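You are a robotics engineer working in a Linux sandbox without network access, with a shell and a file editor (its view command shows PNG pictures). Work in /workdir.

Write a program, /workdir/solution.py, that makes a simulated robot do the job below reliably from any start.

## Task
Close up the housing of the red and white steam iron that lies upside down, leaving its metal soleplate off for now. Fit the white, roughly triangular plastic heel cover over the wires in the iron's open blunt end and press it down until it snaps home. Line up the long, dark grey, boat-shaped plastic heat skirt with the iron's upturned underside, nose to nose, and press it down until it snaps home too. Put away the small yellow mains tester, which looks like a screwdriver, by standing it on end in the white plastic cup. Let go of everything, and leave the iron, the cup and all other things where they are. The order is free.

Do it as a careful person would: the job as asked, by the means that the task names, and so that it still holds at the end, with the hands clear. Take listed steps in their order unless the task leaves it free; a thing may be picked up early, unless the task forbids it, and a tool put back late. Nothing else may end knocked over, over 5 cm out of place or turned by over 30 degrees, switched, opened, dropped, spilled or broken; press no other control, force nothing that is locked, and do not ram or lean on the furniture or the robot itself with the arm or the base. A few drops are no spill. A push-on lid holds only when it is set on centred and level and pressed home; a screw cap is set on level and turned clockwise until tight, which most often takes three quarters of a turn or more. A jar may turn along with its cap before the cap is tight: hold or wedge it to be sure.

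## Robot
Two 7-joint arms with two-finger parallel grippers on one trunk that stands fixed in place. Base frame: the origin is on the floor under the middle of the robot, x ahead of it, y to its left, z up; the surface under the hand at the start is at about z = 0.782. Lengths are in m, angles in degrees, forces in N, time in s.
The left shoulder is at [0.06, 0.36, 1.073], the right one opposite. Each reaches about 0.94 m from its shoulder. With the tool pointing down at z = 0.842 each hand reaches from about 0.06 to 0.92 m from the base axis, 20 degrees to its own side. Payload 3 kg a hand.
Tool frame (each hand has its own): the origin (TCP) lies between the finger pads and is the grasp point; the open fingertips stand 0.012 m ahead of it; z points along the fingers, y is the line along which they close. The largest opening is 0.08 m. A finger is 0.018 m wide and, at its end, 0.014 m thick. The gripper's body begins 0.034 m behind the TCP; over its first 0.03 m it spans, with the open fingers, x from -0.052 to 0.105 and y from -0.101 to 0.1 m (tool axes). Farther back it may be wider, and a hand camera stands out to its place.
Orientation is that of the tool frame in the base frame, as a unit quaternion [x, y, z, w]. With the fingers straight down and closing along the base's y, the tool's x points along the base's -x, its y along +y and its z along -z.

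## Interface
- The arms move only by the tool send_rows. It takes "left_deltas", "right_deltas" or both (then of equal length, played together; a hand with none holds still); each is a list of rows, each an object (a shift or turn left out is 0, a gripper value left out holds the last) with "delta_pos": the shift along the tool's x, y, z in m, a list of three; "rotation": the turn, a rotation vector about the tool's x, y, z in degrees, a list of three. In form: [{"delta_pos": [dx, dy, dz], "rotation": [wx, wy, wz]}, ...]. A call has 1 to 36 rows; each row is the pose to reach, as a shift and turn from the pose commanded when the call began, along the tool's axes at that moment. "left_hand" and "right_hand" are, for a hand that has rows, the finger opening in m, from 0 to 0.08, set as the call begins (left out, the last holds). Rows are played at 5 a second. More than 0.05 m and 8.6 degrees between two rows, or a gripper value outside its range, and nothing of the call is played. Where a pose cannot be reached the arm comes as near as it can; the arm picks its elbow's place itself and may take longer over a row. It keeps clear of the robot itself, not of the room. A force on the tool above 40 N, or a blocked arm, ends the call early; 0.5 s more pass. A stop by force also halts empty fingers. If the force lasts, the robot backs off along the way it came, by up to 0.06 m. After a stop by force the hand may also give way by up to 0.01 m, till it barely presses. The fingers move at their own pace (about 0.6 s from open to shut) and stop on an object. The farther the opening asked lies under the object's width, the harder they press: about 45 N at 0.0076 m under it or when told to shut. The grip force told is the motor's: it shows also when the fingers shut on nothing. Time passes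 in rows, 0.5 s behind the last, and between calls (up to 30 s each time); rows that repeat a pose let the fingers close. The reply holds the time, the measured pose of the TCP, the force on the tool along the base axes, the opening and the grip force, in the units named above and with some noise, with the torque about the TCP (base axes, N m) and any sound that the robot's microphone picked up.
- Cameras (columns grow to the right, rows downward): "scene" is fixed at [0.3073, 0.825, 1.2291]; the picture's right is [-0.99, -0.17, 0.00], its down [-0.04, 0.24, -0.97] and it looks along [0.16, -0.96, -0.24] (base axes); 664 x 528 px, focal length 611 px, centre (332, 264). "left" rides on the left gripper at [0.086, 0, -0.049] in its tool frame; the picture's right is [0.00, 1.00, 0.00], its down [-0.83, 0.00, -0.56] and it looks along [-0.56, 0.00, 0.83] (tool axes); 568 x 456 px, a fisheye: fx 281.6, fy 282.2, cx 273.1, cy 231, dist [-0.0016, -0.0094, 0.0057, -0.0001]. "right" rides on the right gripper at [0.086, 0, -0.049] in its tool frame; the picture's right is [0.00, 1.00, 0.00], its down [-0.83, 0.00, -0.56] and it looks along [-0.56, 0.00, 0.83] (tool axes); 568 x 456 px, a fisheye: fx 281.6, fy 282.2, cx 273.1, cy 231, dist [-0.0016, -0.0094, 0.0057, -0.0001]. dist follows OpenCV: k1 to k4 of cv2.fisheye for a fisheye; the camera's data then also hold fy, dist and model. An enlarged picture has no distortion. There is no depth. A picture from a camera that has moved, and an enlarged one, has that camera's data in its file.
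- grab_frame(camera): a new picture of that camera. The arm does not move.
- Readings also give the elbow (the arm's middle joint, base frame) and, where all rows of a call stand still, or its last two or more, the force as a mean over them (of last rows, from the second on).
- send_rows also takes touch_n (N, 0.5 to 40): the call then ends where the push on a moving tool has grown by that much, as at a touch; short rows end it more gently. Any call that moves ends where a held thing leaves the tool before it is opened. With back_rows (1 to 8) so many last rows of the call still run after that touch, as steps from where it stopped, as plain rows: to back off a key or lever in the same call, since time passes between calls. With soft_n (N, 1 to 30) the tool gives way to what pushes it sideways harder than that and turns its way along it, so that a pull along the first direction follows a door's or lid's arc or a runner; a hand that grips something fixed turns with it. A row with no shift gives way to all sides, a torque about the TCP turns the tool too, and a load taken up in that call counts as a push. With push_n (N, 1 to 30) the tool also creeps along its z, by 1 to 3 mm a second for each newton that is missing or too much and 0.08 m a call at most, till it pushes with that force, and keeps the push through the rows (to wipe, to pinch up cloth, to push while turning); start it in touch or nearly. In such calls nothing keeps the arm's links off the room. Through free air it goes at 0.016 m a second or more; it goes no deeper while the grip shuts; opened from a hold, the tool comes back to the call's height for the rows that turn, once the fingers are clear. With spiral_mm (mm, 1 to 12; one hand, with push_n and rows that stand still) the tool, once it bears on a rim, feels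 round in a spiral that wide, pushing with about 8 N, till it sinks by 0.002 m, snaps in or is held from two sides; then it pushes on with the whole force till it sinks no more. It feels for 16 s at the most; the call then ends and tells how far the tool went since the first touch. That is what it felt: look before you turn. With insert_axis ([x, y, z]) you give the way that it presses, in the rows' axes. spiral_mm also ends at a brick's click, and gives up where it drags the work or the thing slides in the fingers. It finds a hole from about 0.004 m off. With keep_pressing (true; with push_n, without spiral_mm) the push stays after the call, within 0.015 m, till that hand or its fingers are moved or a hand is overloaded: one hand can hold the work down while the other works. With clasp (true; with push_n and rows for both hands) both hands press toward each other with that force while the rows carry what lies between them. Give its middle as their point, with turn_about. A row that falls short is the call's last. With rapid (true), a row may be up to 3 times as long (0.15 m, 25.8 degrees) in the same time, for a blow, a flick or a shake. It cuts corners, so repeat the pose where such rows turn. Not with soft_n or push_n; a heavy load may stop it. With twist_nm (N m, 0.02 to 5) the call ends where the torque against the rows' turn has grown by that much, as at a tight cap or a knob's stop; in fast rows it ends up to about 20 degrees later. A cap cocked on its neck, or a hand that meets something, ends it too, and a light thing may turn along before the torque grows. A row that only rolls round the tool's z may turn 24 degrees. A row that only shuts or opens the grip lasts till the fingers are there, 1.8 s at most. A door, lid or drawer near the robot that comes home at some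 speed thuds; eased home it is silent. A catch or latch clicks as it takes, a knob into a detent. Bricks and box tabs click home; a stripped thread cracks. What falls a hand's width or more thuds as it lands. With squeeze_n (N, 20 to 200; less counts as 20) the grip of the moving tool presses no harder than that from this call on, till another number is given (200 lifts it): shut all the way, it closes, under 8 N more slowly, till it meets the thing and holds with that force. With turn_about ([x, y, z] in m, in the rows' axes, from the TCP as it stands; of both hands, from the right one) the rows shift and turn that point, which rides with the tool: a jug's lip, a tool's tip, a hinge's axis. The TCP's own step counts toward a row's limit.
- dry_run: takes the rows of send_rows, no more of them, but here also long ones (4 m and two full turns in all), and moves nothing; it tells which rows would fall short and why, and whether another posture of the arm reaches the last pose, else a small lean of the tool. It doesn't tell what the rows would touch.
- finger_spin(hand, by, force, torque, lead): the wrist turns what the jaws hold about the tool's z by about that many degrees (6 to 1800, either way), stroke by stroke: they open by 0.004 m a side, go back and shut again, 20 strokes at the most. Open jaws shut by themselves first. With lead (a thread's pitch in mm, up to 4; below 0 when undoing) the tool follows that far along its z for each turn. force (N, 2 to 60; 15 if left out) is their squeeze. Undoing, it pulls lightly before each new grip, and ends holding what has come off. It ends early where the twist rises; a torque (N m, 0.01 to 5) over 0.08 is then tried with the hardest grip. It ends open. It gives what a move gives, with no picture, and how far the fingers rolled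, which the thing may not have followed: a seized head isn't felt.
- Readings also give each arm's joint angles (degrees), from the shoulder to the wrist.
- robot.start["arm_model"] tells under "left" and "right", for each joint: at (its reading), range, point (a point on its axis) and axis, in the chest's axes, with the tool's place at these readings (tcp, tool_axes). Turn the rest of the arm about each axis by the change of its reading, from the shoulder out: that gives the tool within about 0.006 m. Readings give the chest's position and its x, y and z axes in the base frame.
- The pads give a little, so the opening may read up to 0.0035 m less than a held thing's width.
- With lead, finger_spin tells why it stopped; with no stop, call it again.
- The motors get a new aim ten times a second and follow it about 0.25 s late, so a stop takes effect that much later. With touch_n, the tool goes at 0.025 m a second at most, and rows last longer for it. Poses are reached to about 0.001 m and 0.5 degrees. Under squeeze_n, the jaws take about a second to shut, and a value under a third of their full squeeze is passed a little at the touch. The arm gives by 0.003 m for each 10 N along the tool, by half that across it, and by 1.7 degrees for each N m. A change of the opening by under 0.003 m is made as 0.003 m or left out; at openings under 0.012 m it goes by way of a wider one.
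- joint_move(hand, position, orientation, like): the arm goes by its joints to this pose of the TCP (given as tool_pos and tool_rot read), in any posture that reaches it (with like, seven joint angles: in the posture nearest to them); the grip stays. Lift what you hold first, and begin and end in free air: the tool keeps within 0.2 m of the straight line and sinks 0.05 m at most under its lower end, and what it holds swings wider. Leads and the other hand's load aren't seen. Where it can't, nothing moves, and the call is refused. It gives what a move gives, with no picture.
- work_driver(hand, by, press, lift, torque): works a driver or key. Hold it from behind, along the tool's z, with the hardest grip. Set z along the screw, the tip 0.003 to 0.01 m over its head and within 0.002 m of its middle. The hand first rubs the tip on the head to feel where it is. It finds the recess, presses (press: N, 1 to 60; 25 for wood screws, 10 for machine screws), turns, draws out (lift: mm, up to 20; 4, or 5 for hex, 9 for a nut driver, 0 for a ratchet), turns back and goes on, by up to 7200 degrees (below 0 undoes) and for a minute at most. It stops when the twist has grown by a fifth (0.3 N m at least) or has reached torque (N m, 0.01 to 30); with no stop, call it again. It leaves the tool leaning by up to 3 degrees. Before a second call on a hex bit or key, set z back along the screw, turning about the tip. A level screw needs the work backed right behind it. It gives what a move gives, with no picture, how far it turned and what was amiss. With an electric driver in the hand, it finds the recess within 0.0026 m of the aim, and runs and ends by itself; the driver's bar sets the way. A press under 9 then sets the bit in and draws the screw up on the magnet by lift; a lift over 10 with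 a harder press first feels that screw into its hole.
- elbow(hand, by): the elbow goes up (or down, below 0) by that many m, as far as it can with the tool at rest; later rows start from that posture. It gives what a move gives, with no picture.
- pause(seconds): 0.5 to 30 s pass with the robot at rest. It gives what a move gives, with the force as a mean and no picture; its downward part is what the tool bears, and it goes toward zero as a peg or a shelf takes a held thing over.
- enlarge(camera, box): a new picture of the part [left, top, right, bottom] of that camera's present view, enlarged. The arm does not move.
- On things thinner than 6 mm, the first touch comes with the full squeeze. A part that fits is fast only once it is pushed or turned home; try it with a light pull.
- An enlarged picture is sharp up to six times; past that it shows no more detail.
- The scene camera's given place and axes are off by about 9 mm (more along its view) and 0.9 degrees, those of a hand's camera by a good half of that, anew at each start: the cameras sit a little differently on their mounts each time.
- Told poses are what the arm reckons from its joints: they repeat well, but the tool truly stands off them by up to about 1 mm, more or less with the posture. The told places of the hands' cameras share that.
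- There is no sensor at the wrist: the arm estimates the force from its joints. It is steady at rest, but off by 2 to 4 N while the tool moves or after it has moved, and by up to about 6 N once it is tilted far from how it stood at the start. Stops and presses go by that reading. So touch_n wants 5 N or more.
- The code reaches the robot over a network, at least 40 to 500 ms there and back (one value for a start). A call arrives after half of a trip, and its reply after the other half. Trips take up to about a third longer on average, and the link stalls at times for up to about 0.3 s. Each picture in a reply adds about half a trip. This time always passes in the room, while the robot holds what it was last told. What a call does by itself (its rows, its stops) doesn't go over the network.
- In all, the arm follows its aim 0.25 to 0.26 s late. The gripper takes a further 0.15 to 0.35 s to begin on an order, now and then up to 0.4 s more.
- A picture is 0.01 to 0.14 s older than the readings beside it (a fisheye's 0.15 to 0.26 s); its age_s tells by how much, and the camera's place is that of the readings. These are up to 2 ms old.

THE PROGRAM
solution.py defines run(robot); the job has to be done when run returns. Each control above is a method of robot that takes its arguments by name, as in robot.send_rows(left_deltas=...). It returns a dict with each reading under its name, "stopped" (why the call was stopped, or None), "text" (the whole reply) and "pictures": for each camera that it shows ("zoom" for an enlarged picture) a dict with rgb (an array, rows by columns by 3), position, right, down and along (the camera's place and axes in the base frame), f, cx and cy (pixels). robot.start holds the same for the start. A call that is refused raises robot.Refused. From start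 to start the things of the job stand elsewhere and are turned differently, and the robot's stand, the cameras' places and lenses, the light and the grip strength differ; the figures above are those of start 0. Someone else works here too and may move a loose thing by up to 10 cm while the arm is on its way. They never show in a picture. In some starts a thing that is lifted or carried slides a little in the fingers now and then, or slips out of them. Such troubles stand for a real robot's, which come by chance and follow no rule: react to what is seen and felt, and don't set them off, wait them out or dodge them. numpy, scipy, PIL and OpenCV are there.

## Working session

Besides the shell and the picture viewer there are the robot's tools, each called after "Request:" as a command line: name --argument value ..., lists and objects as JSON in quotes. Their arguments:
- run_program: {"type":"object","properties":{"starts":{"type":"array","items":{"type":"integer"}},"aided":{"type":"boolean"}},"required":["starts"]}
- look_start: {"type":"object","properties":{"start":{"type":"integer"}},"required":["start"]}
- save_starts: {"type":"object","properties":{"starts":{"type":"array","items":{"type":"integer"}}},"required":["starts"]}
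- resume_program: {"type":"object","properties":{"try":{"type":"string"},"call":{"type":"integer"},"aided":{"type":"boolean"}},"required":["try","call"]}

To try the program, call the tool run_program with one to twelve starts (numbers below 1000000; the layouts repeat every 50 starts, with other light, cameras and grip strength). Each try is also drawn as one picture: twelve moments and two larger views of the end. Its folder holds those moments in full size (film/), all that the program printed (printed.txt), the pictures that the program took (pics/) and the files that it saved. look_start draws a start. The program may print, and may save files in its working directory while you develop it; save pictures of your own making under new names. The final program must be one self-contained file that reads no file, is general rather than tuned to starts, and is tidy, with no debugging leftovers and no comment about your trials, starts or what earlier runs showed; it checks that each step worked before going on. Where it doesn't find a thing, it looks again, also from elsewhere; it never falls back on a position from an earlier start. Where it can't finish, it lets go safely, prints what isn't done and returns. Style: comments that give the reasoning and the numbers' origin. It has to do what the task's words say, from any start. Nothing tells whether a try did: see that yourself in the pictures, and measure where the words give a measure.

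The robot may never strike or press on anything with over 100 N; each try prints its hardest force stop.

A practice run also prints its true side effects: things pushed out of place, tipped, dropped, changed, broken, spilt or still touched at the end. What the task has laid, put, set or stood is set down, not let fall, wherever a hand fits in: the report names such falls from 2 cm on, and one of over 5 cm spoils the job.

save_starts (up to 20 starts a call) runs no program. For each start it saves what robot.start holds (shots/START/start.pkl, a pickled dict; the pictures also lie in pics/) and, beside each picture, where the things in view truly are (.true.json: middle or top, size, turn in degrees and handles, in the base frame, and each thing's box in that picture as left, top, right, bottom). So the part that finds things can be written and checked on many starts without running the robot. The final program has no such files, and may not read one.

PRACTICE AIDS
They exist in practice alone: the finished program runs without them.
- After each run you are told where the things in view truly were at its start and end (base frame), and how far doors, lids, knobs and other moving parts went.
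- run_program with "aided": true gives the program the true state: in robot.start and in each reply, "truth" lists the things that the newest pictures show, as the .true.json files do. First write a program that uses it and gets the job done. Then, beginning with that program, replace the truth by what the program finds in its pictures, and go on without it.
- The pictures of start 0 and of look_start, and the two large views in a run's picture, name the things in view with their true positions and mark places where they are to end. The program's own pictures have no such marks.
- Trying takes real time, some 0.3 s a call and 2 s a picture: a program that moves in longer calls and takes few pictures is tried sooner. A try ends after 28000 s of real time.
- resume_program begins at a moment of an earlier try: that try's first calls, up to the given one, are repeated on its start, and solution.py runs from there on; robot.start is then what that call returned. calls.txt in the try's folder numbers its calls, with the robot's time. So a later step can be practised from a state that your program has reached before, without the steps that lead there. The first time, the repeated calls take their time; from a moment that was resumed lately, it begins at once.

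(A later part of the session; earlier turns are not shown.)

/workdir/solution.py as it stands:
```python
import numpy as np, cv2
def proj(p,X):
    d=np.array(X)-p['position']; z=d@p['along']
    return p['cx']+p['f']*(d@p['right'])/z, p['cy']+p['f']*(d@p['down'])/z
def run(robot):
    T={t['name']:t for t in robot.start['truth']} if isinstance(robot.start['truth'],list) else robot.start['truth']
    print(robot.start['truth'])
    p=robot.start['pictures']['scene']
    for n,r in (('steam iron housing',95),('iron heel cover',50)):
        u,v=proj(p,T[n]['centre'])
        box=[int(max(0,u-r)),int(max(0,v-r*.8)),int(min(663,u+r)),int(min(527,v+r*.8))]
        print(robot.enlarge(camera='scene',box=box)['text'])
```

Request:
run_program --starts '[25,7,13]' --aided true

```text
start 25: the program ran to its end; ended at 0 s after 2 calls; force stops 0; side effects: none; picture: runs/005_start25/film.png
truly, at the start (base frame, m): steam iron housing middle [0.901, -0.066, 0.867], turned 66.0 degrees; yellow mains tester middle [0.486, -0.13, 0.788], turned -90.0 degrees; plastic cup middle [0.378, -0.028, 0.83], turned 92.0 degrees; iron heel cover middle [0.541, 0.099, 0.789], turned -56.0 degrees; red steam seal middle [0.733, 0.062, 0.809], turned -90.0 degrees; black rag middle [0.676, -0.425, 0.799], its own corners [[0.662, -0.26, 0.785], [0.586, -0.575, 0.785], [0.706, -0.574, 0.785], [0.779, -0.282, 0.809]], 56% lying open; bit case lid middle [0.779, 0.1, 0.819], turned to -0.0 degrees (shut 0.0, open 165.0); iron soleplate middle [0.713, -0.135, 0.815], turned 147.0 degrees; screwdriver bit case middle [0.776, 0.108, 0.81], turned -63.0 degrees; steel terminal screw middle [0.767, -0.193, 0.823], turned to 0.0 degrees (shut 0.0, open 1080.0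); iron heat skirt middle [0.882, -0.034, 0.941], turned 57.0 degrees; small screw middle [0.776, -0.327, 0.809], turned -140.0 degrees; brass terminal screw middle [0.789, -0.16, 0.823], turned to 360.0 degrees (shut 0.0, open 1080.0)
truly, at the end (base frame, m): steam iron housing middle [0.901, -0.066, 0.867], turned 66.0 degrees; yellow mains tester middle [0.486, -0.13, 0.788], turned -90.0 degrees; plastic cup middle [0.378, -0.028, 0.83], turned 92.0 degrees; iron heel cover middle [0.541, 0.099, 0.789], turned -56.0 degrees; red steam seal middle [0.733, 0.062, 0.809], turned -90.0 degrees; black rag middle [0.676, -0.425, 0.799], its own corners [[0.662, -0.26, 0.785], [0.586, -0.575, 0.785], [0.706, -0.574, 0.785], [0.779, -0.282, 0.809]], 56% lying open; bit case lid middle [0.779, 0.1, 0.819], turned to -0.0 degrees (shut 0.0, open 165.0); iron soleplate middle [0.713, -0.135, 0.815], turned 147.0 degrees; screwdriver bit case middle [0.776, 0.108, 0.81], turned -63.0 degrees; steel terminal screw middle [0.767, -0.193, 0.823], turned to 0.0 degrees (shut 0.0, open 1080.0); iron heat skirt middle [0.882, -0.034, 0.941], turned 57.0 degrees; small screw middle [0.776, -0.327, 0.809], turned -140.0 degrees; brass terminal screw middle [0.789, -0.16, 0.823], turned to 360.0 degrees (shut 0.0, open 1080.0)
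truly, parts that move: bit case lid turns from 0 (shut) to 165 (open) degrees: -0 at the start, -0 to -0 on the way, -0 at the end; steel terminal screw turns from 0 (shut) to 1080 (open) degrees: 0 at the start, 0 to 0 on the way, 0 at the end; brass terminal screw turns from 0 (shut) to 1080 (open) degrees: 360 at the start, 360 to 360 on the way, 360 at the end; skirt's live contact slides from 0 (shut) to 2 (open) mm: -0 at the start, -0 to -0 on the way, -0 at the end
[{'name': 'steam iron housing', 'centre': [0.901, -0.066, 0.867], 'size': [0.286, 0.134, 0.122], 'yaw': 66.0, 'tilt': 0, 'foot_top_z': [0.806, 0.928]}, {'name': 'yellow mains tester', 'centre': [0.486, -0.13, 0.788], 'size': [0.013, 0.013, 0.132], 'yaw': -90.0, 'tilt': 90, 'foot_top_z': [0.782, 0.795]}, {'name': 'plastic cup', 'centre': [0.378, -0.028, 0.83], 'size': [0.074, 0.072, 0.1], 'yaw': 92.0, 'tilt': 0, 'foot_top_z': [0.78, 0.88]}, {'name': 'iron heel cover', 'centre': [0.541, 0.099, 0.789], 'size': [0.015, 0.12, 0.126], 'yaw': -56.0, 'tilt': 90, 'foot_top_z': [0.782, 0.797]}, {'name': 'red steam seal', 'centre': [0.733, 0.062, 0.809], 'size': [0.014, 0.014, 0.007], 'yaw': -90.0, 'tilt': 0, 'foot_top_z': [0.806, 0.813]}, {'name': 'black rag', 'centre': [0.676, -0.425, 0.799], 'corners': [[0.779, -0.282, 0.809], [0.633, -0.268, 0.79], [0.586, -0.575, 0.785], [0.71, -0.573, 0.792]], 'top_z': 0.833, 'own_corners': [[0.662, -0.26, 0.785], [0.586, -0.575, 0.785], [0.706, -0.574, 0.785], [0.779, -0.282, 0.809]], 'lies_open': 0.56}, {'name': 'bit case lid', 'centre': [0.779, 0.1, 0.819], 'handles': [[0.743, 0.082, 0.819]], 'moves': 'turns', 'axis': [-0.46, 0.89, 0.0], 'pivot': [0.815, 0.118, 0.818], 'now': -0.0, 'shut_open': [0.0, 165.0]}, {'name': 'iron soleplate', 'centre': [0.713, -0.135, 0.815],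 'size': [0.207, 0.106, 0.018], 'yaw': 147.0, 'tilt': 180, 'foot_top_z': [0.806, 0.824]}, {'name': 'screwdriver bit case', 'centre': [0.776, 0.108, 0.81], 'size': [0.146, 0.076, 0.008], 'yaw': -63.0, 'tilt': 0, 'foot_top_z': [0.806, 0.814]}, {'name': 'steel terminal screw', 'centre': [0.767, -0.193, 0.823], 'moves': 'turns', 'axis': [0.0, 0.0, 1.0], 'pivot': [0.767, -0.193, 0.821], 'now': 0.0, 'shut_open': [0.0, 1080.0]}, {'name': 'iron heat skirt', 'centre': [0.882, -0.034, 0.941], 'size': [0.254, 0.128, 0.026], 'yaw': 57.0, 'tilt': 0, 'foot_top_z': [0.928, 0.954]}, {'name': 'small screw', 'centre': [0.776, -0.327, 0.809], 'size': [0.007, 0.007, 0.014], 'yaw': -140.0, 'tilt': 81, 'foot_top_z': [0.804, 0.813]}, {'name': 'brass terminal screw', 'centre': [0.789, -0.16, 0.823], 'moves': 'turns', 'axis': [0.0, 0.0, 1.0], 'pivot': [0.789, -0.16, 0.821], 'now': 360.0, 'shut_open': [0.0, 1080.0]}]
3.47 times; it has an f, cx and cy of its own
6.60 times; it has an f, cx and cy of its own

start 7: the program ran to its end; ended at 1 s after 2 calls; force stops 0; side effects: none; picture: runs/005_start7/film.png
truly, at the start (base frame, m): steam iron housing middle [0.951, -0.066, 0.867], turned 66.0 degrees; yellow mains tester middle [0.536, -0.13, 0.788], turned -90.0 degrees; plastic cup middle [0.392, -0.096, 0.83], turned 134.0 degrees; iron heel cover middle [0.591, 0.099, 0.789], turned -56.0 degrees; red steam seal middle [0.783, 0.062, 0.809], turned -90.0 degrees; bit case lid middle [0.829, 0.1, 0.819], turned to -0.0 degrees (shut 0.0, open 165.0); screwdriver bit case middle [0.826, 0.108, 0.81], turned -63.0 degrees; iron heat skirt middle [0.932, -0.034, 0.941], turned 57.0 degrees; large fibre router front antenna middle [0.864, 0.371, 0.838],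 turned to 4.4 degrees (shut 4.0, open 95.0); large fibre router middle [0.935, 0.296, 0.831], turned -40.0 degrees; iron soleplate middle [0.763, -0.135, 0.815], turned 147.0 degrees
truly, at the end (base frame, m): steam iron housing middle [0.951, -0.066, 0.867], turned 66.0 degrees; yellow mains tester middle [0.536, -0.13, 0.788], turned -90.0 degrees; plastic cup middle [0.392, -0.096, 0.83], turned 134.0 degrees; iron heel cover middle [0.591, 0.099, 0.789], turned -56.0 degrees; red steam seal middle [0.783, 0.062, 0.809], turned -90.0 degrees; bit case lid middle [0.829, 0.1, 0.819], turned to -0.0 degrees (shut 0.0, open 165.0); screwdriver bit case middle [0.826, 0.108, 0.81], turned -63.0 degrees; iron heat skirt middle [0.932, -0.034, 0.941], turned 57.0 degrees; large fibre router front antenna middle [0.864, 0.371, 0.838], turned to 4.4 degrees (shut 4.0, open 95.0); large fibre router middle [0.935, 0.296, 0.831], turned -40.0 degrees; iron soleplate middle [0.763, -0.135, 0.815], turned 147.0 degrees
truly, parts that move: bit case lid turns from 0 (shut) to 165 (open) degrees: -0 at the start, -0 to -0 on the way, -0 at the end; large fibre router front antenna turns from 4 (shut) to 95 (open) degrees: 4.4 at the start, 4.4 to 4.4 on the way, 4.4 at the end; skirt's neutral contact slides from 0 (shut) to 2 (open) mm: -0 at the start, -0 to -0 on the way, -0 at the end; skirt's live contact slides from 0 (shut) to 2 (open) mm: -0 at the start, -0 to -0 on the way, -0 at the end
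[{'name': 'steam iron housing', 'centre': [0.951, -0.066, 0.867], 'size': [0.286, 0.134, 0.122], 'yaw': 66.0, 'tilt': 0, 'foot_top_z': [0.806, 0.928]}, {'name': 'yellow mains tester', 'centre': [0.536, -0.13, 0.788], 'size': [0.013, 0.013, 0.132], 'yaw': -90.0, 'tilt': 90, 'foot_top_z': [0.782, 0.795]}, {'name': 'plastic cup', 'centre': [0.392, -0.096, 0.83], 'size': [0.074, 0.072, 0.1], 'yaw': 134.0, 'tilt': 0, 'foot_top_z': [0.78, 0.88]}, {'name': 'iron heel cover', 'centre': [0.591, 0.099, 0.789], 'size': [0.015, 0.12, 0.126], 'yaw': -56.0, 'tilt': 90, 'foot_top_z': [0.782, 0.797]}, {'name': 'red steam seal', 'centre': [0.783, 0.062, 0.809], 'size': [0.014, 0.014, 0.007], 'yaw': -90.0, 'tilt': 0, 'foot_top_z': [0.806, 0.813]}, {'name': 'bit case lid', 'centre': [0.829, 0.1, 0.819], 'handles': [[0.793, 0.082, 0.819]], 'moves': 'turns', 'axis': [-0.46, 0.89, 0.0], 'pivot': [0.865, 0.118, 0.818], 'now': -0.0, 'shut_open': [0.0, 165.0]}, {'name': 'screwdriver bit case', 'centre': [0.826, 0.108, 0.81], 'size': [0.146, 0.076, 0.008], 'yaw': -63.0, 'tilt': 0, 'foot_top_z': [0.806, 0.814]}, {'name': 'iron heat skirt', 'centre': [0.932, -0.034, 0.941], 'size': [0.254, 0.128, 0.026], 'yaw': 57.0, 'tilt': 0, 'foot_top_z': [0.928, 0.954]}, {'name': 'large fibre router front antenna', 'centre': [0.864, 0.371, 0.838], 'handles': [[0.876, 0.387, 0.84]], 'moves': 'turns', 'axis': [0.78, -0.62, 0.02], 'pivot': [0.819, 0.315, 0.834], 'now': 4.4, 'shut_open': [4.0, 95.0]}, {'name': 'large fibre router', 'centre': [0.935, 0.296, 0.831], 'size': [0.178, 0.14, 0.036], 'yaw': -40.0, 'tilt': 1, 'foot_top_z': [0.811, 0.852]}, {'name': 'iron soleplate', 'centre': [0.763, -0.135, 0.815], 'size': [0.207, 0.106, 0.018], 'yaw': 147.0, 'tilt': 180, 'foot_top_z': [0.806, 0.824]}]
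3.47 times; it has an f, cx and cy of its own
6.60 times; it has an f, cx and cy of its own

start 13: the program ran to its end; ended at 1 s after 2 calls; force stops 0; side effects: none; picture: runs/005_start13/film.png
truly, at the start (base frame, m): steam iron housing middle [0.901, -0.066, 0.867], turned 66.0 degrees; yellow mains tester middle [0.486, -0.13, 0.788], turned -90.0 degrees; plastic cup middle [0.393, -0.035, 0.83], turned 156.0 degrees; iron soleplate middle [0.713, -0.135, 0.815], turned 147.0 degrees; iron heel cover middle [0.541, 0.099, 0.789], turned -56.0 degrees; bit case lid middle [0.779, 0.1, 0.819], turned to -0.0 degrees (shut 0.0, open 165.0); red steam seal middle [0.733, 0.062, 0.809], turned -90.0 degrees; screwdriver bit case middle [0.776, 0.108, 0.81], turned -63.0 degrees; black rag middle [0.676, -0.425, 0.799], its own corners [[0.662, -0.26, 0.785], [0.586, -0.575, 0.785], [0.706, -0.574, 0.785], [0.779, -0.282, 0.809]], 56% lying open; large fibre router front antenna middle [0.814, 0.371, 0.838], turned to 4.4 degrees (shut 4.0, open 95.0); iron heat skirt middle [0.882, -0.034, 0.941], turned 57.0 degrees; large fibre router middle [0.885, 0.296, 0.831], turned -40.0 degrees; long red screwdriver middle [0.783, -0.239, 0.816], turned -87.0 degrees; pliers handle middle [0.822, -0.364, 0.812], turned to 0.0 degrees (shut 0.0, open 32.0); steel spring clip middle [0.793, -0.41, 0.808], turned -148.0 degrees
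truly, at the end (base frame, m): steam iron housing middle [0.901, -0.066, 0.867], turned 66.0 degrees; yellow mains tester middle [0.486, -0.13, 0.788], turned -90.0 degrees; plastic cup middle [0.393, -0.035, 0.83], turned 156.0 degrees; iron soleplate middle [0.713, -0.135, 0.815], turned 147.0 degrees; iron heel cover middle [0.541, 0.099, 0.789], turned -56.0 degrees; bit case lid middle [0.779, 0.1, 0.819], turned to -0.0 degrees (shut 0.0, open 165.0); red steam seal middle [0.733, 0.062, 0.809], turned -90.0 degrees; screwdriver bit case middle [0.776, 0.108, 0.81], turned -63.0 degrees; black rag middle [0.676, -0.425, 0.799], its own corners [[0.662, -0.26, 0.785], [0.586, -0.575, 0.785], [0.706, -0.574, 0.785], [0.779, -0.282, 0.809]], 56% lying open; large fibre router front antenna middle [0.814, 0.371, 0.838], turned to 4.4 degrees (shut 4.0, open 95.0); iron heat skirt middle [0.882, -0.034, 0.941], turned 57.0 degrees; large fibre router middle [0.885, 0.296, 0.831], turned -40.0 degrees; long red screwdriver middle [0.783, -0.239, 0.816], turned -87.0 degrees; pliers handle middle [0.822, -0.364, 0.812], turned to 0.0 degrees (shut 0.0, open 32.0); steel spring clip middle [0.793, -0.41, 0.808], turned -148.0 degrees
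truly, parts that move: bit case lid turns from 0 (shut) to 165 (open) degrees: -0 at the start, -0 to -0 on the way, -0 at the end; large fibre router front antenna turns from 4 (shut) to 95 (open) degrees: 4.4 at the start, 4.4 to 4.4 on the way, 4.4 at the end; pliers handle turns from 0 (shut) to 32 (open) degrees: 0 at the start, 0 to 0 on the way, 0 at the end; skirt's neutral contact slides from 0 (shut) to 2 (open) mm: -0 at the start, -0 to -0 on the way, -0 at the end; steel terminal screw turns from 0 (shut) to 1080 (open) degrees: 0 at the start, 0 to 0 on the way, 0 at the end; skirt's live contact slides from 0 (shut) to 2 (open) mm: -0 at the start, -0 to -0 on the way, -0 at the end; brass terminal screw turns from 0 (shut) to 1080 (open) degrees: 360 at the start, 360 to 360 on the way, 360 at the end
0.13, 0.788], 'size': [0.013, 0.013, 0.132], 'yaw': -90.0, 'tilt': 90, 'foot_top_z': [0.782, 0.795]}, {'name': 'plastic cup', 'centre': [0.393, -0.035, 0.83], 'size': [0.074, 0.072, 0.1], 'yaw': 156.0, 'tilt': 0, 'foot_top_z': [0.78, 0.88]}, {'name': 'iron soleplate', 'centre': [0.713, -0.135, 0.815], 'size': [0.207, 0.106, 0.018], 'yaw': 147.0, 'tilt': 180, 'foot_top_z': [0.806, 0.824]}, {'name': 'iron heel cover', 'centre': [0.541, 0.099, 0.789], 'size': [0.015, 0.12, 0.126], 'yaw': -56.0, 'tilt': 90, 'foot_top_z': [0.782, 0.797]}, {'name': 'bit case lid', 'centre': [0.779, 0.1, 0.819], 'handles': [[0.743, 0.082, 0.819]], 'moves': 'turns', 'axis': [-0.46, 0.89, 0.0], 'pivot': [0.815, 0.118, 0.818], 'now': -0.0, 'shut_open': [0.0, 165.0]}, {'name': 'red steam seal', 'centre': [0.733, 0.062, 0.809], 'size': [0.014, 0.014, 0.007], 'yaw': -90.0, 'tilt': 0, 'foot_top_z': [0.806, 0.813]}, {'name': 'screwdriver bit case', 'centre': [0.776, 0.108, 0.81], 'size':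 [0.146, 0.076, 0.008], 'yaw': -63.0, 'tilt': 0, 'foot_top_z': [0.806, 0.814]}, {'name': 'black rag', 'centre': [0.676, -0.425, 0.799], 'corners': [[0.779, -0.282, 0.809], [0.633, -0.268, 0.79], [0.586, -0.575, 0.785], [0.71, -0.573, 0.792]], 'top_z': 0.833, 'own_corners': [[0.662, -0.26, 0.785], [0.586, -0.575, 0.785], [0.706, -0.574, 0.785], [0.779, -0.282, 0.809]], 'lies_open': 0.56}, {'name': 'large fibre router front antenna', 'centre': [0.814, 0.371, 0.838], 'handles': [[0.826, 0.387, 0.84]], 'moves': 'turns', 'axis': [0.78, -0.62, 0.02], 'pivot': [0.769, 0.315, 0.834], 'now': 4.4, 'shut_open': [4.0, 95.0]}, {'name': 'iron heat skirt', 'centre': [0.882, -0.034, 0.941], 'size': [0.254, 0.128, 0.026], 'yaw': 57.0, 'tilt': 0, 'foot_top_z': [0.928, 0.954]}, {'name': 'large fibre router', 'centre': [0.885, 0.296, 0.831], 'size': [0.178, 0.14, 0.036], 'yaw': -40.0, 'tilt': 1, 'foot_top_z': [0.811, 0.852]}, {'name': 'long red screwdriver', 'centre': [0.783, -0.239, 0.816], 'size': [0.021, 0.021, 0.288], 'yaw': -87.0, 'tilt': 90, 'foot_top_z': [0.806, 0.827]}, {'name': 'pliers handle', 'centre': [0.822, -0.364, 0.812], 'handles': [[0.776, -0.388, 0.813]], 'moves': 'turns', 'axis': [0.0, 0.0, -1.0], 'pivot': [0.868, -0.344, 0.813], 'now': 0.0, 'shut_open': [0.0, 32.0]}, {'name': 'steel spring clip', 'centre': [0.793, -0.41, 0.808], 'size': [0.062, 0.017, 0.004], 'yaw': -148.0, 'tilt': 0, 'foot_top_z': [0.806, 0.81]}]
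3.47 times; it has an f, cx and cy of its own
6.60 times; it has an f, cx and cy of its own
```

```bash
cd /workdir; ls runs/005_start25/ runs/005_start25/pics; python3 - <<'E'
import cv2,numpy as np,glob
ims=[]
for s in (25,7,13):
    fs=sorted(glob.glob(f'runs/005_start{s}/pics/*zoom*.png')); print(fs)
    ims.append([cv2.resize(cv2.imread(f),(660,528)) for f in fs])
cv2.imwrite('pics/a.png',np.vstack([np.hstack([ims[0][0],ims[1][0]]),np.hstack([ims[2][1],ims[1][1]])]))
E
```

```text
runs/005_start25/:
calls.txt
film
film.png
pics
printed.txt
solution.py

runs/005_start25/pics:
000_left.json
000_left.png
000_right.json
000_right.png
000_scene.json
000_scene.png
001_zoom.json
001_zoom.png
002_zoom.json
002_zoom.png
['runs/005_start25/pics/001_zoom.png', 'runs/005_start25/pics/002_zoom.png']
['runs/005_start7/pics/001_zoom.png', 'runs/005_start7/pics/002_zoom.png']
['runs/005_start13/pics/001_zoom.png', 'runs/005_start13/pics/002_zoom.png']
```

View /workdir/pics/a.png

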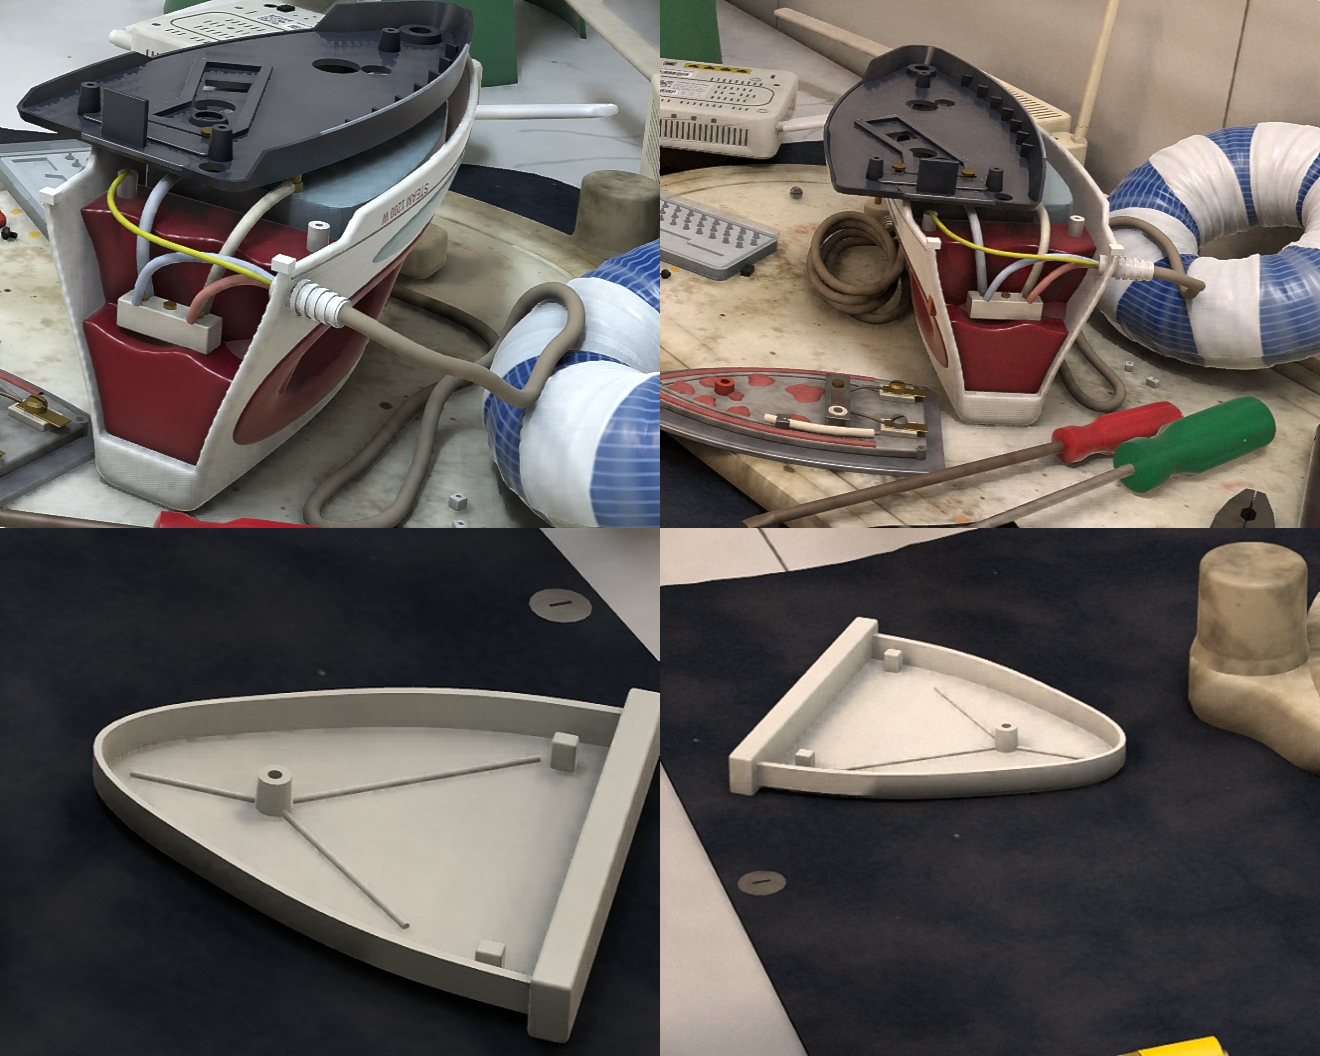

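View /workdir/runs/005_start25/film.png

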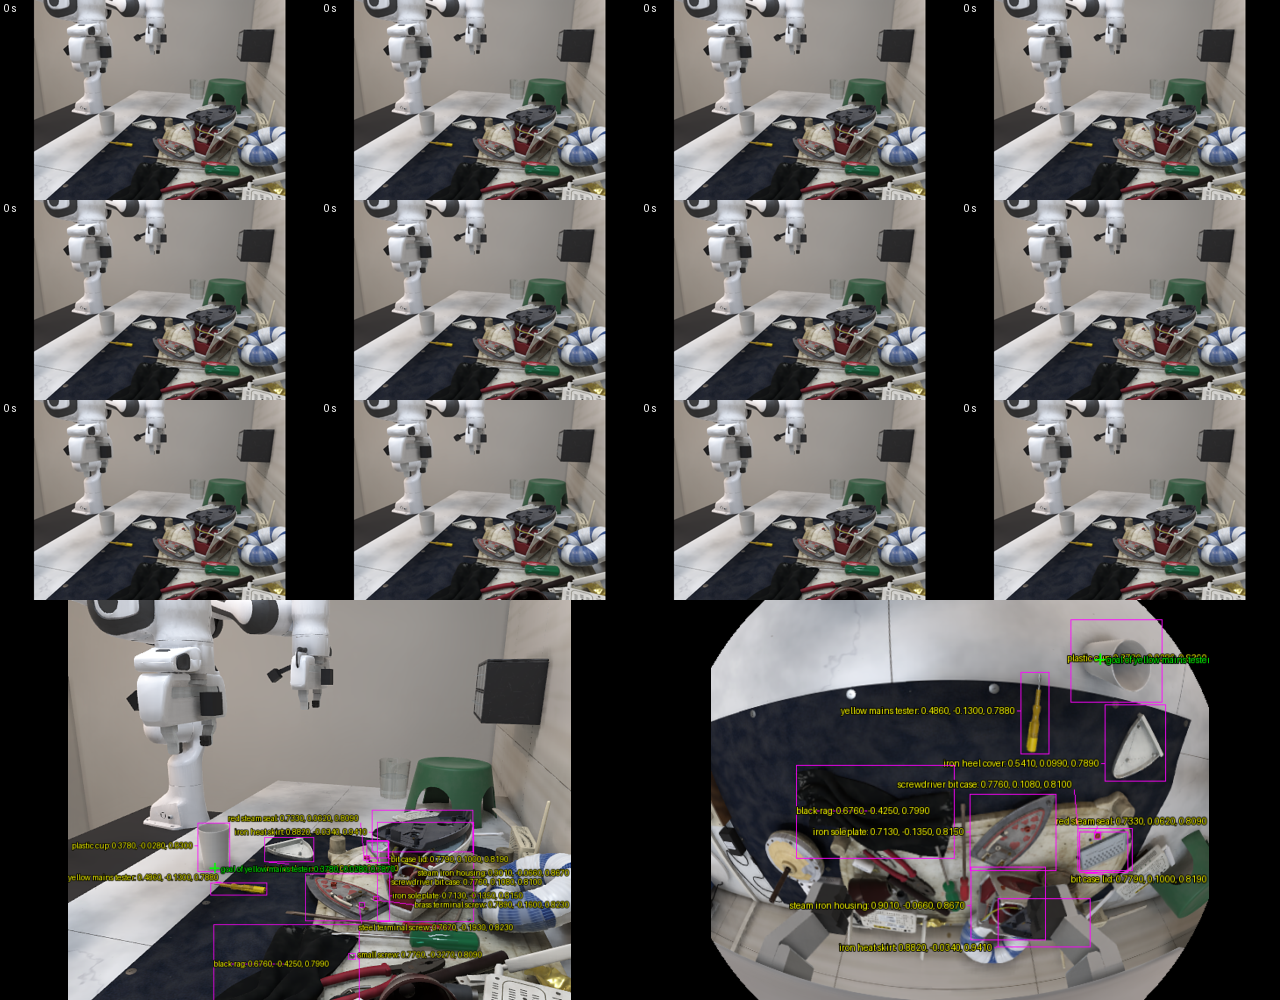

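```bash
cd /workdir; ls runs/005_start25/film; cat runs/005_start25/calls.txt; grep -ho '"name": "[^"]*"' shots/*/pics/*.true.json | sort | uniq -c | sort -rn | head -60 | awk '{$2="";print}' | tr '\n' ';'
```

```text
00_0s.png
01_0s.png
02_0s.png
03_0s.png
04_0s.png
05_0s.png
06_0s.png
07_0s.png
08_0s.png
09_0s.png
10_0s.png
11_0s.png
1 0.1 s enlarge
2 0.3 s enlarge
150  "yellow mains tester";150  "steam iron housing";150  "plastic cup";150  "iron heel cover";132  "iron soleplate";126  "black rag";120  "red steam seal";111  "bit case lid";108  "screwdriver bit case";87  "iron heat skirt";75  "large fibre router front antenna";66  "steel spring clip";66  "pliers handle";57  "long red screwdriver";54  "red pliers";54  "large fibre router";51  "white fan capacitor";30  "fan canopy";24  "steel terminal screw";24  "power adapter box";18  "small screw";18  "green screwdriver";15  "large fibre router back antenna";12  "fan motor shaft";12  "brass terminal screw";9  "skirt screw";6  "iron plug";6  "fan down rod";6  "braided iron cord";3  "terminal block";
```

```bash
cd /workdir; cat > lib.py <<'E'
import numpy as np, cv2
from scipy.spatial.transform import Rotation as Rot
from scipy.optimize import least_squares
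CAM_POS=np.array([0.086,0,-0.049])
CAM_AX=np.array([[0,1,0],[-0.8271,0,-0.5621],[-0.5621,0,0.8271]]).T   # columns right, down, along in tool
def unit(v):
    v=np.asarray(v,float); return v/np.linalg.norm(v)
def rz(a): return Rot.from_euler('z',a,degrees=True).as_matrix()
def ry(a): return Rot.from_euler('y',a,degrees=True).as_matrix()
def rx(a): return Rot.from_euler('x',a,degrees=True).as_matrix()
def frame(z,y):
    z=unit(z); y=np.asarray(y,float); y=unit(y-z*(y@z)); return np.column_stack([np.cross(y,z),y,z])
def project(p,X):
    X=np.asarray(X,float); d=X-np.asarray(p['position'])
    x,y,z=d@np.asarray(p['right']),d@np.asarray(p['down']),d@np.asarray(p['along'])
    if p.get('model')=='fisheye':
        r=np.hypot(x,y)+1e-12; t=np.arctan2(r,z); k=p['dist']
        td=t*(1+k[0]*t**2+k[1]*t**4+k[2]*t**6+k[3]*t**8)
        return np.stack([p['cx']+p['f']*td*x/r,p['cy']+p['fy']*td*y/r],-1)
    return np.stack([p['cx']+p['f']*x/z,p['cy']+p.get('fy',p['f'])*y/z],-1)
def rays(p,uv):
    uv=np.asarray(uv,float); a=(uv[...,0]-p['cx'])/p['f']; b=(uv[...,1]-p['cy'])/p.get('fy',p['f'])
    if p.get('model')=='fisheye':
        td=np.hypot(a,b)+1e-12; t=td.copy(); k=p['dist']
        for _ in range(6): t=td/(1+k[0]*t**2+k[1]*t**4+k[2]*t**6+k[3]*t**8)
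        a,b,c=np.sin(t)*a/td,np.sin(t)*b/td,np.cos(t)
    else: c=np.ones_like(a)
    d=a[...,None]*np.asarray(p['right'])+b[...,None]*np.asarray(p['down'])+c[...,None]*np.asarray(p['along'])
    return d/np.linalg.norm(d,axis=-1,keepdims=True)
def view_pose(eye,target,right):
    along=unit(np.asarray(target)-eye); right=np.asarray(right,float); right=unit(right-along*(right@along))
    R=np.column_stack([right,np.cross(along,right),along])@CAM_AX.T
    R=Rot.from_matrix(R).as_matrix()
    return np.asarray(eye)-R@CAM_POS,R
class Kin:
    def __init__(s,start,hand):
        m=start['arm_model'][hand]; C=np.array(start['chest axes']).T; c=np.array(start['chest position'])
        s.at=np.array(m['at']); s.lo,s.hi=np.array(m['range']).T
        s.pt=np.array(m['point'])@C.T+c; s.ax=np.array([unit(a) for a in np.array(m['axis'])@C.T])
        s.p0=C@m['tcp']+c; s.R0=Rot.from_matrix(C@np.array(m['tool_axes']).T).as_matrix()
    def fk(s,q,full=False):
        R=np.eye(3); t=np.zeros(3); P=[];A=[]
        Rs=Rot.from_rotvec(s.ax*np.radians(np.asarray(q)-s.at)[:,None]).as_matrix()
        for i in range(7):
            P.append(R@s.pt[i]+t); A.append(R@s.ax[i])
            t=t+R@(s.pt[i]-Rs[i]@s.pt[i]); R=R@Rs[i]
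        return (R@s.p0+t,R@s.R0,np.array(P),np.array(A)) if full else (R@s.p0+t,R@s.R0)
    def ik(s,p,R,q0,margin=3,iters=80):
        q=np.clip(np.array(q0,float),s.lo+margin,s.hi-margin)
        for _ in range(iters):
            pp,RR,P,A=s.fk(q,True)
            e=np.r_[p-pp,0.3*Rot.from_matrix(R@RR.T).as_rotvec()]
            if np.linalg.norm(e)<1e-4: break
            J=np.vstack([np.cross(A,pp-P).T,0.3*A.T])
            free=np.ones(7)
            for _ in range(3):
                Jf=J*free; dq=np.degrees(Jf.T@np.linalg.solve(Jf@Jf.T+1e-4*np.eye(6),e))
                hit=((q+dq<s.lo+margin)&(q<=s.lo+margin+1e-6))|((q+dq>s.hi-margin)&(q>=s.hi-margin-1e-6))
                if not hit.any(): break
                free[hit]=0
            dq*=min(1,15/(np.abs(dq).max()+1e-9)); q=np.clip(q+dq,s.lo+margin,s.hi-margin)
        return q,np.linalg.norm(e)
class Bot:
    def __init__(s,robot):
        s.r=robot; s.last=dict(robot.start)
    def note(s,rep):
        s.last.update({k:v for k,v in rep.items()}); return rep
    def pose(s,h):
        return np.array(s.last[h+'_tool_pos']),Rot.from_quat(s.last[h+'_tool_rot']).as_matrix()
    def rows(s,h,way,step=0.04,turn=7.5):
        p0,R0=s.pose(h); pa,Ra=p0,R0; out=[]
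        for p,R in way:
            R=Ra if R is None else R; p=np.asarray(p,float)
            w=Rot.from_matrix(Ra.T@R).as_rotvec()
            n=max(1,int(np.ceil(max(np.linalg.norm(p-pa)/step,np.degrees(np.linalg.norm(w))/turn))))
            for i in range(1,n+1): out.append((pa+(p-pa)*i/n,Ra@Rot.from_rotvec(w*i/n).as_matrix()))
            pa,Ra=p,R
        return out
    def move(s,h,way,step=0.04,turn=7.5,grip=None,hold=1,**kw):
        pts=s.rows(h,way,step,turn); pts+= [pts[-1]]*hold
        p0,R0=s.pose(h)
        while pts:
            part,pts=pts[:36],pts[36:]
            rows=[{'delta_pos':(R0.T@(p-p0)).tolist(),'rotation':Rot.from_matrix(R0.T@R).as_rotvec(degrees=True).tolist()} for p,R in part]
            a={h+'_deltas':rows}
            if grip is not None: a[h+'_hand']=grip
            rep=s.note(s.r.send_rows(**a,**kw))
            if rep['stopped']: break
            p0,R0=part[-1]
        return rep
    def zoom(s,h,X,half,pic=None):
        pic=pic or s.r.grab_frame(camera=h)['pictures'][h]
        u,v=project(pic,X); H,W=pic['rgb'].shape[:2]
        box=[int(max(0,u-half)),int(max(0,v-half*.8)),int(min(W-1,u+half)),int(min(H-1,v+half*.8))]
        return s.r.enlarge(camera=h,box=box)['pictures']['zoom']
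E
cat > mk.sh <<'E'
#!/bin/bash
cat lib.py "$1" > solution.py
E
chmod +x mk.sh
cat > e1.py <<'E'
def run(robot):
    b=Bot(robot); H=np.array([0.901,-0.066,0.867]); Rh=rz(66)
    W=lambda v:H+Rh@np.array(v,float)
    h='right'
    for eye,tg,half in (([-0.33,0.02,0.20],[-0.11,0,0.01],110),([-0.35,0.03,0.09],[-0.12,0,0.0],110),([-0.15,0.25,0.14],[-0.1,0,0.01],110),([-0.11,0.10,0.28],[-0.09,0,0.05],120),([0.0,0.15,0.30],[0.02,0.01,0.06],150),([0.02,0.30,0.14],[0.02,0.0,0.03],150)):
        e,t=W(eye),W(tg); al=unit(t-e); right=np.cross([0,0,1],al)
        p,R=view_pose(e,t,right)
        rep=b.move(h,[(p,R)])
        pp,RR=b.pose(h); print(np.round(p,3),np.round(pp-p,3),rep['stopped'],rep['right_joint angles'],list(rep['pictures']))
        z=b.zoom(h,t,half)
    print(rep['text']); print({k:v for k,v in z.items() if k!='rgb'},z['rgb'].shape)
E
./mk.sh e1.py; python3 - <<'E'
from lib import *
import pickle
st=pickle.load(open('shots/25/start.pkl','rb')); k=Kin(st,'right'); q=k.at
H=np.array([0.901,-0.066,0.867]); Rh=rz(66)
W=lambda v:H+Rh@np.array(v,float)
for eye,tg,half in (([-0.33,0.02,0.20],[-0.11,0,0.01],110),([-0.35,0.03,0.09],[-0.12,0,0.0],110),([-0.15,0.25,0.14],[-0.1,0,0.01],110),([-0.11,0.10,0.28],[-0.09,0,0.05],120),([0.0,0.15,0.30],[0.02,0.01,0.06],150),([0.02,0.30,0.14],[0.02,0.0,0.03],150)):
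    e,t=W(eye),W(tg); al=unit(t-e); right=np.cross([0,0,1],al)
    p,R=view_pose(e,t,right); q,err=k.ik(p,R,q); print(p.round(3),R[:,2].round(2),q.round(),round(err,4))
E
```

```text
[ 0.795 -0.276  1.042] [ 0.13  0.23 -0.97] [  2.  32.   3.  80.  13.  60. -62.] 0.0
[ 0.783 -0.289  0.965] [ 0.3   0.48 -0.82] [-10.  31.  13.  98.  37.  38. -85.] 0.0
[ 0.708 -0.123  1.005] [ 0.47 -0.11 -0.88] [ 63.  26. -44. 111.   0.  26.  38.] 0.0
[ 0.839 -0.142  1.083] [-0.17  0.04 -0.98] [ 13.  59.   6.  26.  -0. 101.  29.] 0.0616
[ 0.843 -0.028  1.113] [-0.06  0.02 -1.  ] [22. 58.  3. 26. -0. 94. 39.] 0.0825
[0.725 0.034 1.017] [ 0.53 -0.24 -0.81] [ 34.  78.  59.   9. -89.  89.  66.] 0.0655
```

```bash
cd /workdir; cat >> lib.py <<'E'
def best_view(k,e,t,q0,rolls=range(-180,180,15)):
    al=unit(np.asarray(t)-e); r0=unit(np.cross([0.3,0,1],al)); best=None
    for a in rolls:
        right=Rot.from_rotvec(al*np.radians(a)).apply(r0); p,R=view_pose(e,t,right)
        q,err=k.ik(p,R,q0,margin=8)
        low=min((p+R@np.array(c))[2] for c in ([0,.05,.012],[0,-.05,.012],[0,.1,-.034],[0,-.1,-.034],[.105,0,-.04]))
        c=err*1000+np.abs(q-q0).sum()/300+max(0,0.98-low)*20+max(0,35-q[3])/20
        if best is None or c<best[0]: best=(c,p,R,q,err,low)
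    return best[1:]
def jmove(b,h,p,R,q=None):
    kw={} if q is None else {'like':[float(a) for a in q]}
    return b.note(b.r.joint_move(hand=h,position=[float(a) for a in p],orientation=Rot.from_matrix(R).as_quat().tolist(),**kw))
E
cat > e1.py <<'E'
VIEWS=(([-0.33,0.02,0.20],[-0.11,0,0.01],110),([-0.35,0.03,0.09],[-0.12,0,0.0],110),([-0.15,0.25,0.14],[-0.1,0,0.01],110),([-0.12,0.02,0.28],[-0.09,0,0.05],120),([0.0,0.05,0.32],[0.02,0.01,0.06],150),([0.02,0.30,0.16],[0.02,0.0,0.03],150))
def run(robot):
    b=Bot(robot); H=np.array([0.901,-0.066,0.867]); Rh=rz(66)
    W=lambda v:H+Rh@np.array(v,float)
    h='right'; k=Kin(robot.start,h)
    b.move('left',[([0.5,0.4,1.15],None)])
    for eye,tg,half in VIEWS:
        e,t=W(eye),W(tg)
        p,R,q,err,low=best_view(k,e,t,np.array(b.last[h+'_joint angles']))
        try: rep=jmove(b,h,p,R,q)
        except robot.Refused as x: print(x); continue
        pp,RR=b.pose(h); print(np.round(p,3),np.round(pp-p,3),rep['stopped'],rep['right_joint angles'],list(rep['pictures']))
        z=b.zoom(h,t,half)
    print({k:v for k,v in z.items() if k!='rgb'},z['rgb'].shape)
E
./mk.sh e1.py; python3 - <<'E'
from solution import *
import pickle
st=pickle.load(open('shots/25/start.pkl','rb')); k=Kin(st,'right'); q=k.at
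H=np.array([0.901,-0.066,0.867]); Rh=rz(66)
W=lambda v:H+Rh@np.array(v,float)
for eye,tg,half in VIEWS:
    p,R,q,err,low=best_view(k,W(eye),W(tg),q); print(p.round(3),R[:,2].round(2),q.round(),round(err,4),round(low,3))
E
```

```text
[ 0.797 -0.276  1.042] [ 0.11  0.24 -0.97] [  2.  33.   3.  79.  13.  62. -61.] 0.0 1.029
[ 0.792 -0.296  0.964] [ 0.18  0.56 -0.81] [-10.  36.  11.  89.  37.  51. -73.] 0.0 0.939
[ 0.71  -0.109  1.003] [ 0.44 -0.28 -0.85] [ 62.  29. -41. 105. -14.  37.  37.] 0.0 0.979
[ 0.813 -0.188  1.053] [ 0.53  0.43 -0.73] [ 37.  31. -31.  93.  66.  34. 105.] 0.0 1.043
[ 0.85  -0.083  1.096] [ 0.41  0.5  -0.77] [ 35.  42. -29.  68.  56.  49. 106.] 0.0001 1.079
[0.727 0.039 1.031] [ 0.46 -0.28 -0.84] [ 65.  45. -42.  76.  -2.  54.  57.] 0.0001 1.009
```

Request:
run_program --starts '[25]'

```text
start 25: the program ran to its end; ended at 19 s after 19 calls; force stops 0; side effects: none; picture: runs/006_start25/film.png
truly, at the start (base frame, m): steam iron housing middle [0.901, -0.066, 0.867], turned 66.0 degrees; yellow mains tester middle [0.486, -0.13, 0.788], turned -90.0 degrees; plastic cup middle [0.378, -0.028, 0.83], turned 92.0 degrees; iron heel cover middle [0.541, 0.099, 0.789], turned -56.0 degrees; red steam seal middle [0.733, 0.062, 0.809], turned -90.0 degrees; black rag middle [0.676, -0.425, 0.799], its own corners [[0.662, -0.26, 0.785], [0.586, -0.575, 0.785], [0.706, -0.574, 0.785], [0.779, -0.282, 0.809]], 56% lying open; bit case lid middle [0.779, 0.1, 0.819], turned to -0.0 degrees (shut 0.0, open 165.0); iron soleplate middle [0.713, -0.135, 0.815], turned 147.0 degrees; screwdriver bit case middle [0.776, 0.108, 0.81], turned -63.0 degrees; steel terminal screw middle [0.767, -0.193, 0.823], turned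 to 0.0 degrees (shut 0.0, open 1080.0); iron heat skirt middle [0.882, -0.034, 0.941], turned 57.0 degrees; small screw middle [0.776, -0.327, 0.809], turned -140.0 degrees; brass terminal screw middle [0.789, -0.16, 0.823], turned to 360.0 degrees (shut 0.0, open 1080.0)
truly, at the end (base frame, m): steam iron housing middle [0.901, -0.066, 0.867], turned 66.0 degrees; yellow mains tester middle [0.486, -0.13, 0.788], turned -90.0 degrees; plastic cup middle [0.378, -0.028, 0.83], turned 92.0 degrees; skirt's neutral contact middle [0.816, -0.099, 0.933], slid to -0.0 (shut 0.0, open 0.002); iron heat skirt middle [0.882, -0.034, 0.941], turned 57.0 degrees; small screw middle [0.744, 0.046, 0.809], turned 120.0 degrees; red steam seal middle [0.733, 0.062, 0.809], turned -90.0 degrees; skirt's live contact middle [0.85, -0.12, 0.933], slid to -0.0 (shut 0.0, open 0.002); bit case lid middle [0.779, 0.1, 0.819], turned to -0.0 degrees (shut 0.0, open 165.0); size eight star driver bit middle [0.797, 0.079, 0.813], turned -63.0 degrees; size nine star driver bit middle [0.802, 0.069, 0.813], turned -63.0 degrees; size seven star driver bit middle [0.792, 0.089, 0.813], turned -63.0 degrees; size ten star driver bit middle [0.807, 0.059, 0.813], turned -63.0 degrees; size six star driver bit middle [0.787, 0.099, 0.813], turned -63.0 degrees; black cord clamp middle [0.8, 0.033, 0.808], turned -49.0 degrees; screwdriver bit case middle [0.776, 0.108, 0.81], turned -63.0 degrees
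truly, parts that move: bit case lid turns from 0 (shut) to 165 (open) degrees: -0 at the start, -0 to -0 on the way, -0 at the end; steel terminal screw turns from 0 (shut) to 1080 (open) degrees: 0 at the start, 0 to 0 on the way, 0 at the end; brass terminal screw turns from 0 (shut) to 1080 (open) degrees: 360 at the start, 360 to 360 on the way, 360 at the end; large fibre router front antenna turns from 4 (shut) to 95 (open) degrees: 4.4 at the start, 4.4 to 4.4 on the way, 4.4 at the end; pliers handle turns from 0 (shut) to 32 (open) degrees: 0 at the start, 0 to 0 on the way, 0 at the end; old switch rocker turns from -9 (shut) to 9 (open) degrees: -9 at the start, -9 to -9 on the way, -9 at the end; skirt's live contact slides from 0 (shut) to 2 (open) mm: -0 at the start, -0 to -0 on the way, -0 at the end; skirt's neutral contact slides from 0 (shut) to 2 (open) mm: -0 at the start, -0 to -0 on the way, -0 at the end
[ 0.797 -0.276  1.042] [ 0.  0. -0.] None [0.4, 32.8, 4.2, 78.4, 12.6, 62.2, -60.8] []
[ 0.792 -0.296  0.964] [ 0. -0.  0.] None [-11.4, 36.0, 12.7, 88.6, 36.0, 51.4, -72.7] []
[ 0.71  -0.109  1.003] [ 0. -0. -0.] None [58.2, 27.5, -37.3, 104.5, -18.2, 37.2, 39.5] []
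[ 0.813 -0.188  1.053] [ 0.001 -0.001 -0.   ] None [32.5, 29.8, -24.6, 93.7, 62.7, 32.0, 106.8] []
[ 0.85  -0.083  1.096] [ 0.  0. -0.] None [31.5, 41.2, -22.8, 68.5, 51.1, 46.8, 107.2] []
[0.727 0.039 1.031] [-0.    -0.001  0.   ] None [60.2, 42.6, -34.3, 75.8, -9.1, 53.8, 60.2] []
{'position': array([0.6339, 0.0742, 1.0277]), 'right': array([ 0.3605,  0.9268, -0.1051]), 'down': array([ 0.409 , -0.0557,  0.9108]), 'along': array([ 0.8383, -0.3713, -0.3992]), 'f': 446.6, 'cx': 284.0, 'cy': 283.8, 'age_s': 0.25} (568, 568, 3)
```

```bash
cd /workdir; ls runs/006_start25/pics/*.png; cat runs/006_start25/pics/*zoom.json; python3 - <<'E'
import cv2,numpy as np,glob
fs=sorted(glob.glob(f'runs/006_start25/pics/*zoom*.png')); ims=[cv2.imread(f) for f in fs]; print([i.shape for i in ims])
ims=[cv2.resize(i,(568,568)) for i in ims]
cv2.imwrite('pics/a.png',np.vstack([np.hstack(ims[:3]),np.hstack(ims[3:])]))
E
```

```text
runs/006_start25/pics/000_left.png
runs/006_start25/pics/000_right.png
runs/006_start25/pics/000_scene.png
runs/006_start25/pics/003_right.png
runs/006_start25/pics/004_zoom.png
runs/006_start25/pics/007_right.png
runs/006_start25/pics/008_zoom.png
runs/006_start25/pics/011_right.png
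runs/006_start25/pics/012_zoom.png
runs/006_start25/pics/014_right.png
runs/006_start25/pics/015_zoom.png
runs/006_start25/pics/018_right.png
runs/006_start25/pics/019_zoom.png
runs/006_start25/pics/021_right.png
runs/006_start25/pics/022_zoom.png
{"position": [0.748, -0.3594, 1.0669], "right": [-0.8617, 0.5066, 0.0273], "down": [0.3475, 0.5502, 0.7593], "along": [0.3696, 0.6638, -0.6502], "f": 664.6, "cx": 287.0, "cy": 283.8, "age_s": 0.234}{"position": [0.7312, -0.374, 0.9573], "right": [-0.7816, 0.5778, 0.2347], "down": [0.3959, 0.1688, 0.9027], "along": [0.482, 0.7985, -0.3608], "f": 664.0, "cx": 289.8, "cy": 286.6, "age_s": 0.257}{"position": [0.6112, -0.1016, 1.0066], "right": [0.0663, 0.9557, -0.2867], "down": [0.4859, 0.22, 0.8459], "along": [0.8716, -0.1953, -0.4497], "f": 664.3, "cx": 284.1, "cy": 286.6, "age_s": 0.239}{"position": [0.8338, -0.1681, 1.1471], "right": [0.6491, -0.7605, 0.0203], "down": [-0.7493, -0.6437, -0.1557], "along": [0.1315, 0.0859, -0.9876], "f": 598.3, "cx": 284.1, "cy": 283.8, "age_s": 0.237}{"position": [0.8549, -0.0455, 1.1867], "right": [0.8609, -0.4877, 0.1445], "down": [-0.4798, -0.873, -0.0882], "along": [0.1692, 0.0065, -0.9856], "f": 445.9, "cx": 284.0, "cy": 286.1, "age_s": 0.25}{"position": [0.6339, 0.0742, 1.0277], "right": [0.3605, 0.9268, -0.1051], "down": [0.409, -0.0557, 0.9108], "along": [0.8383, -0.3713, -0.3992], "f": 446.6, "cx": 284.0, "cy": 283.8, "age_s": 0.25}[(568, 568, 3), (568, 568, 3), (568, 568, 3), (568, 568, 3), (568, 568, 3), (568, 568, 3)]
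```

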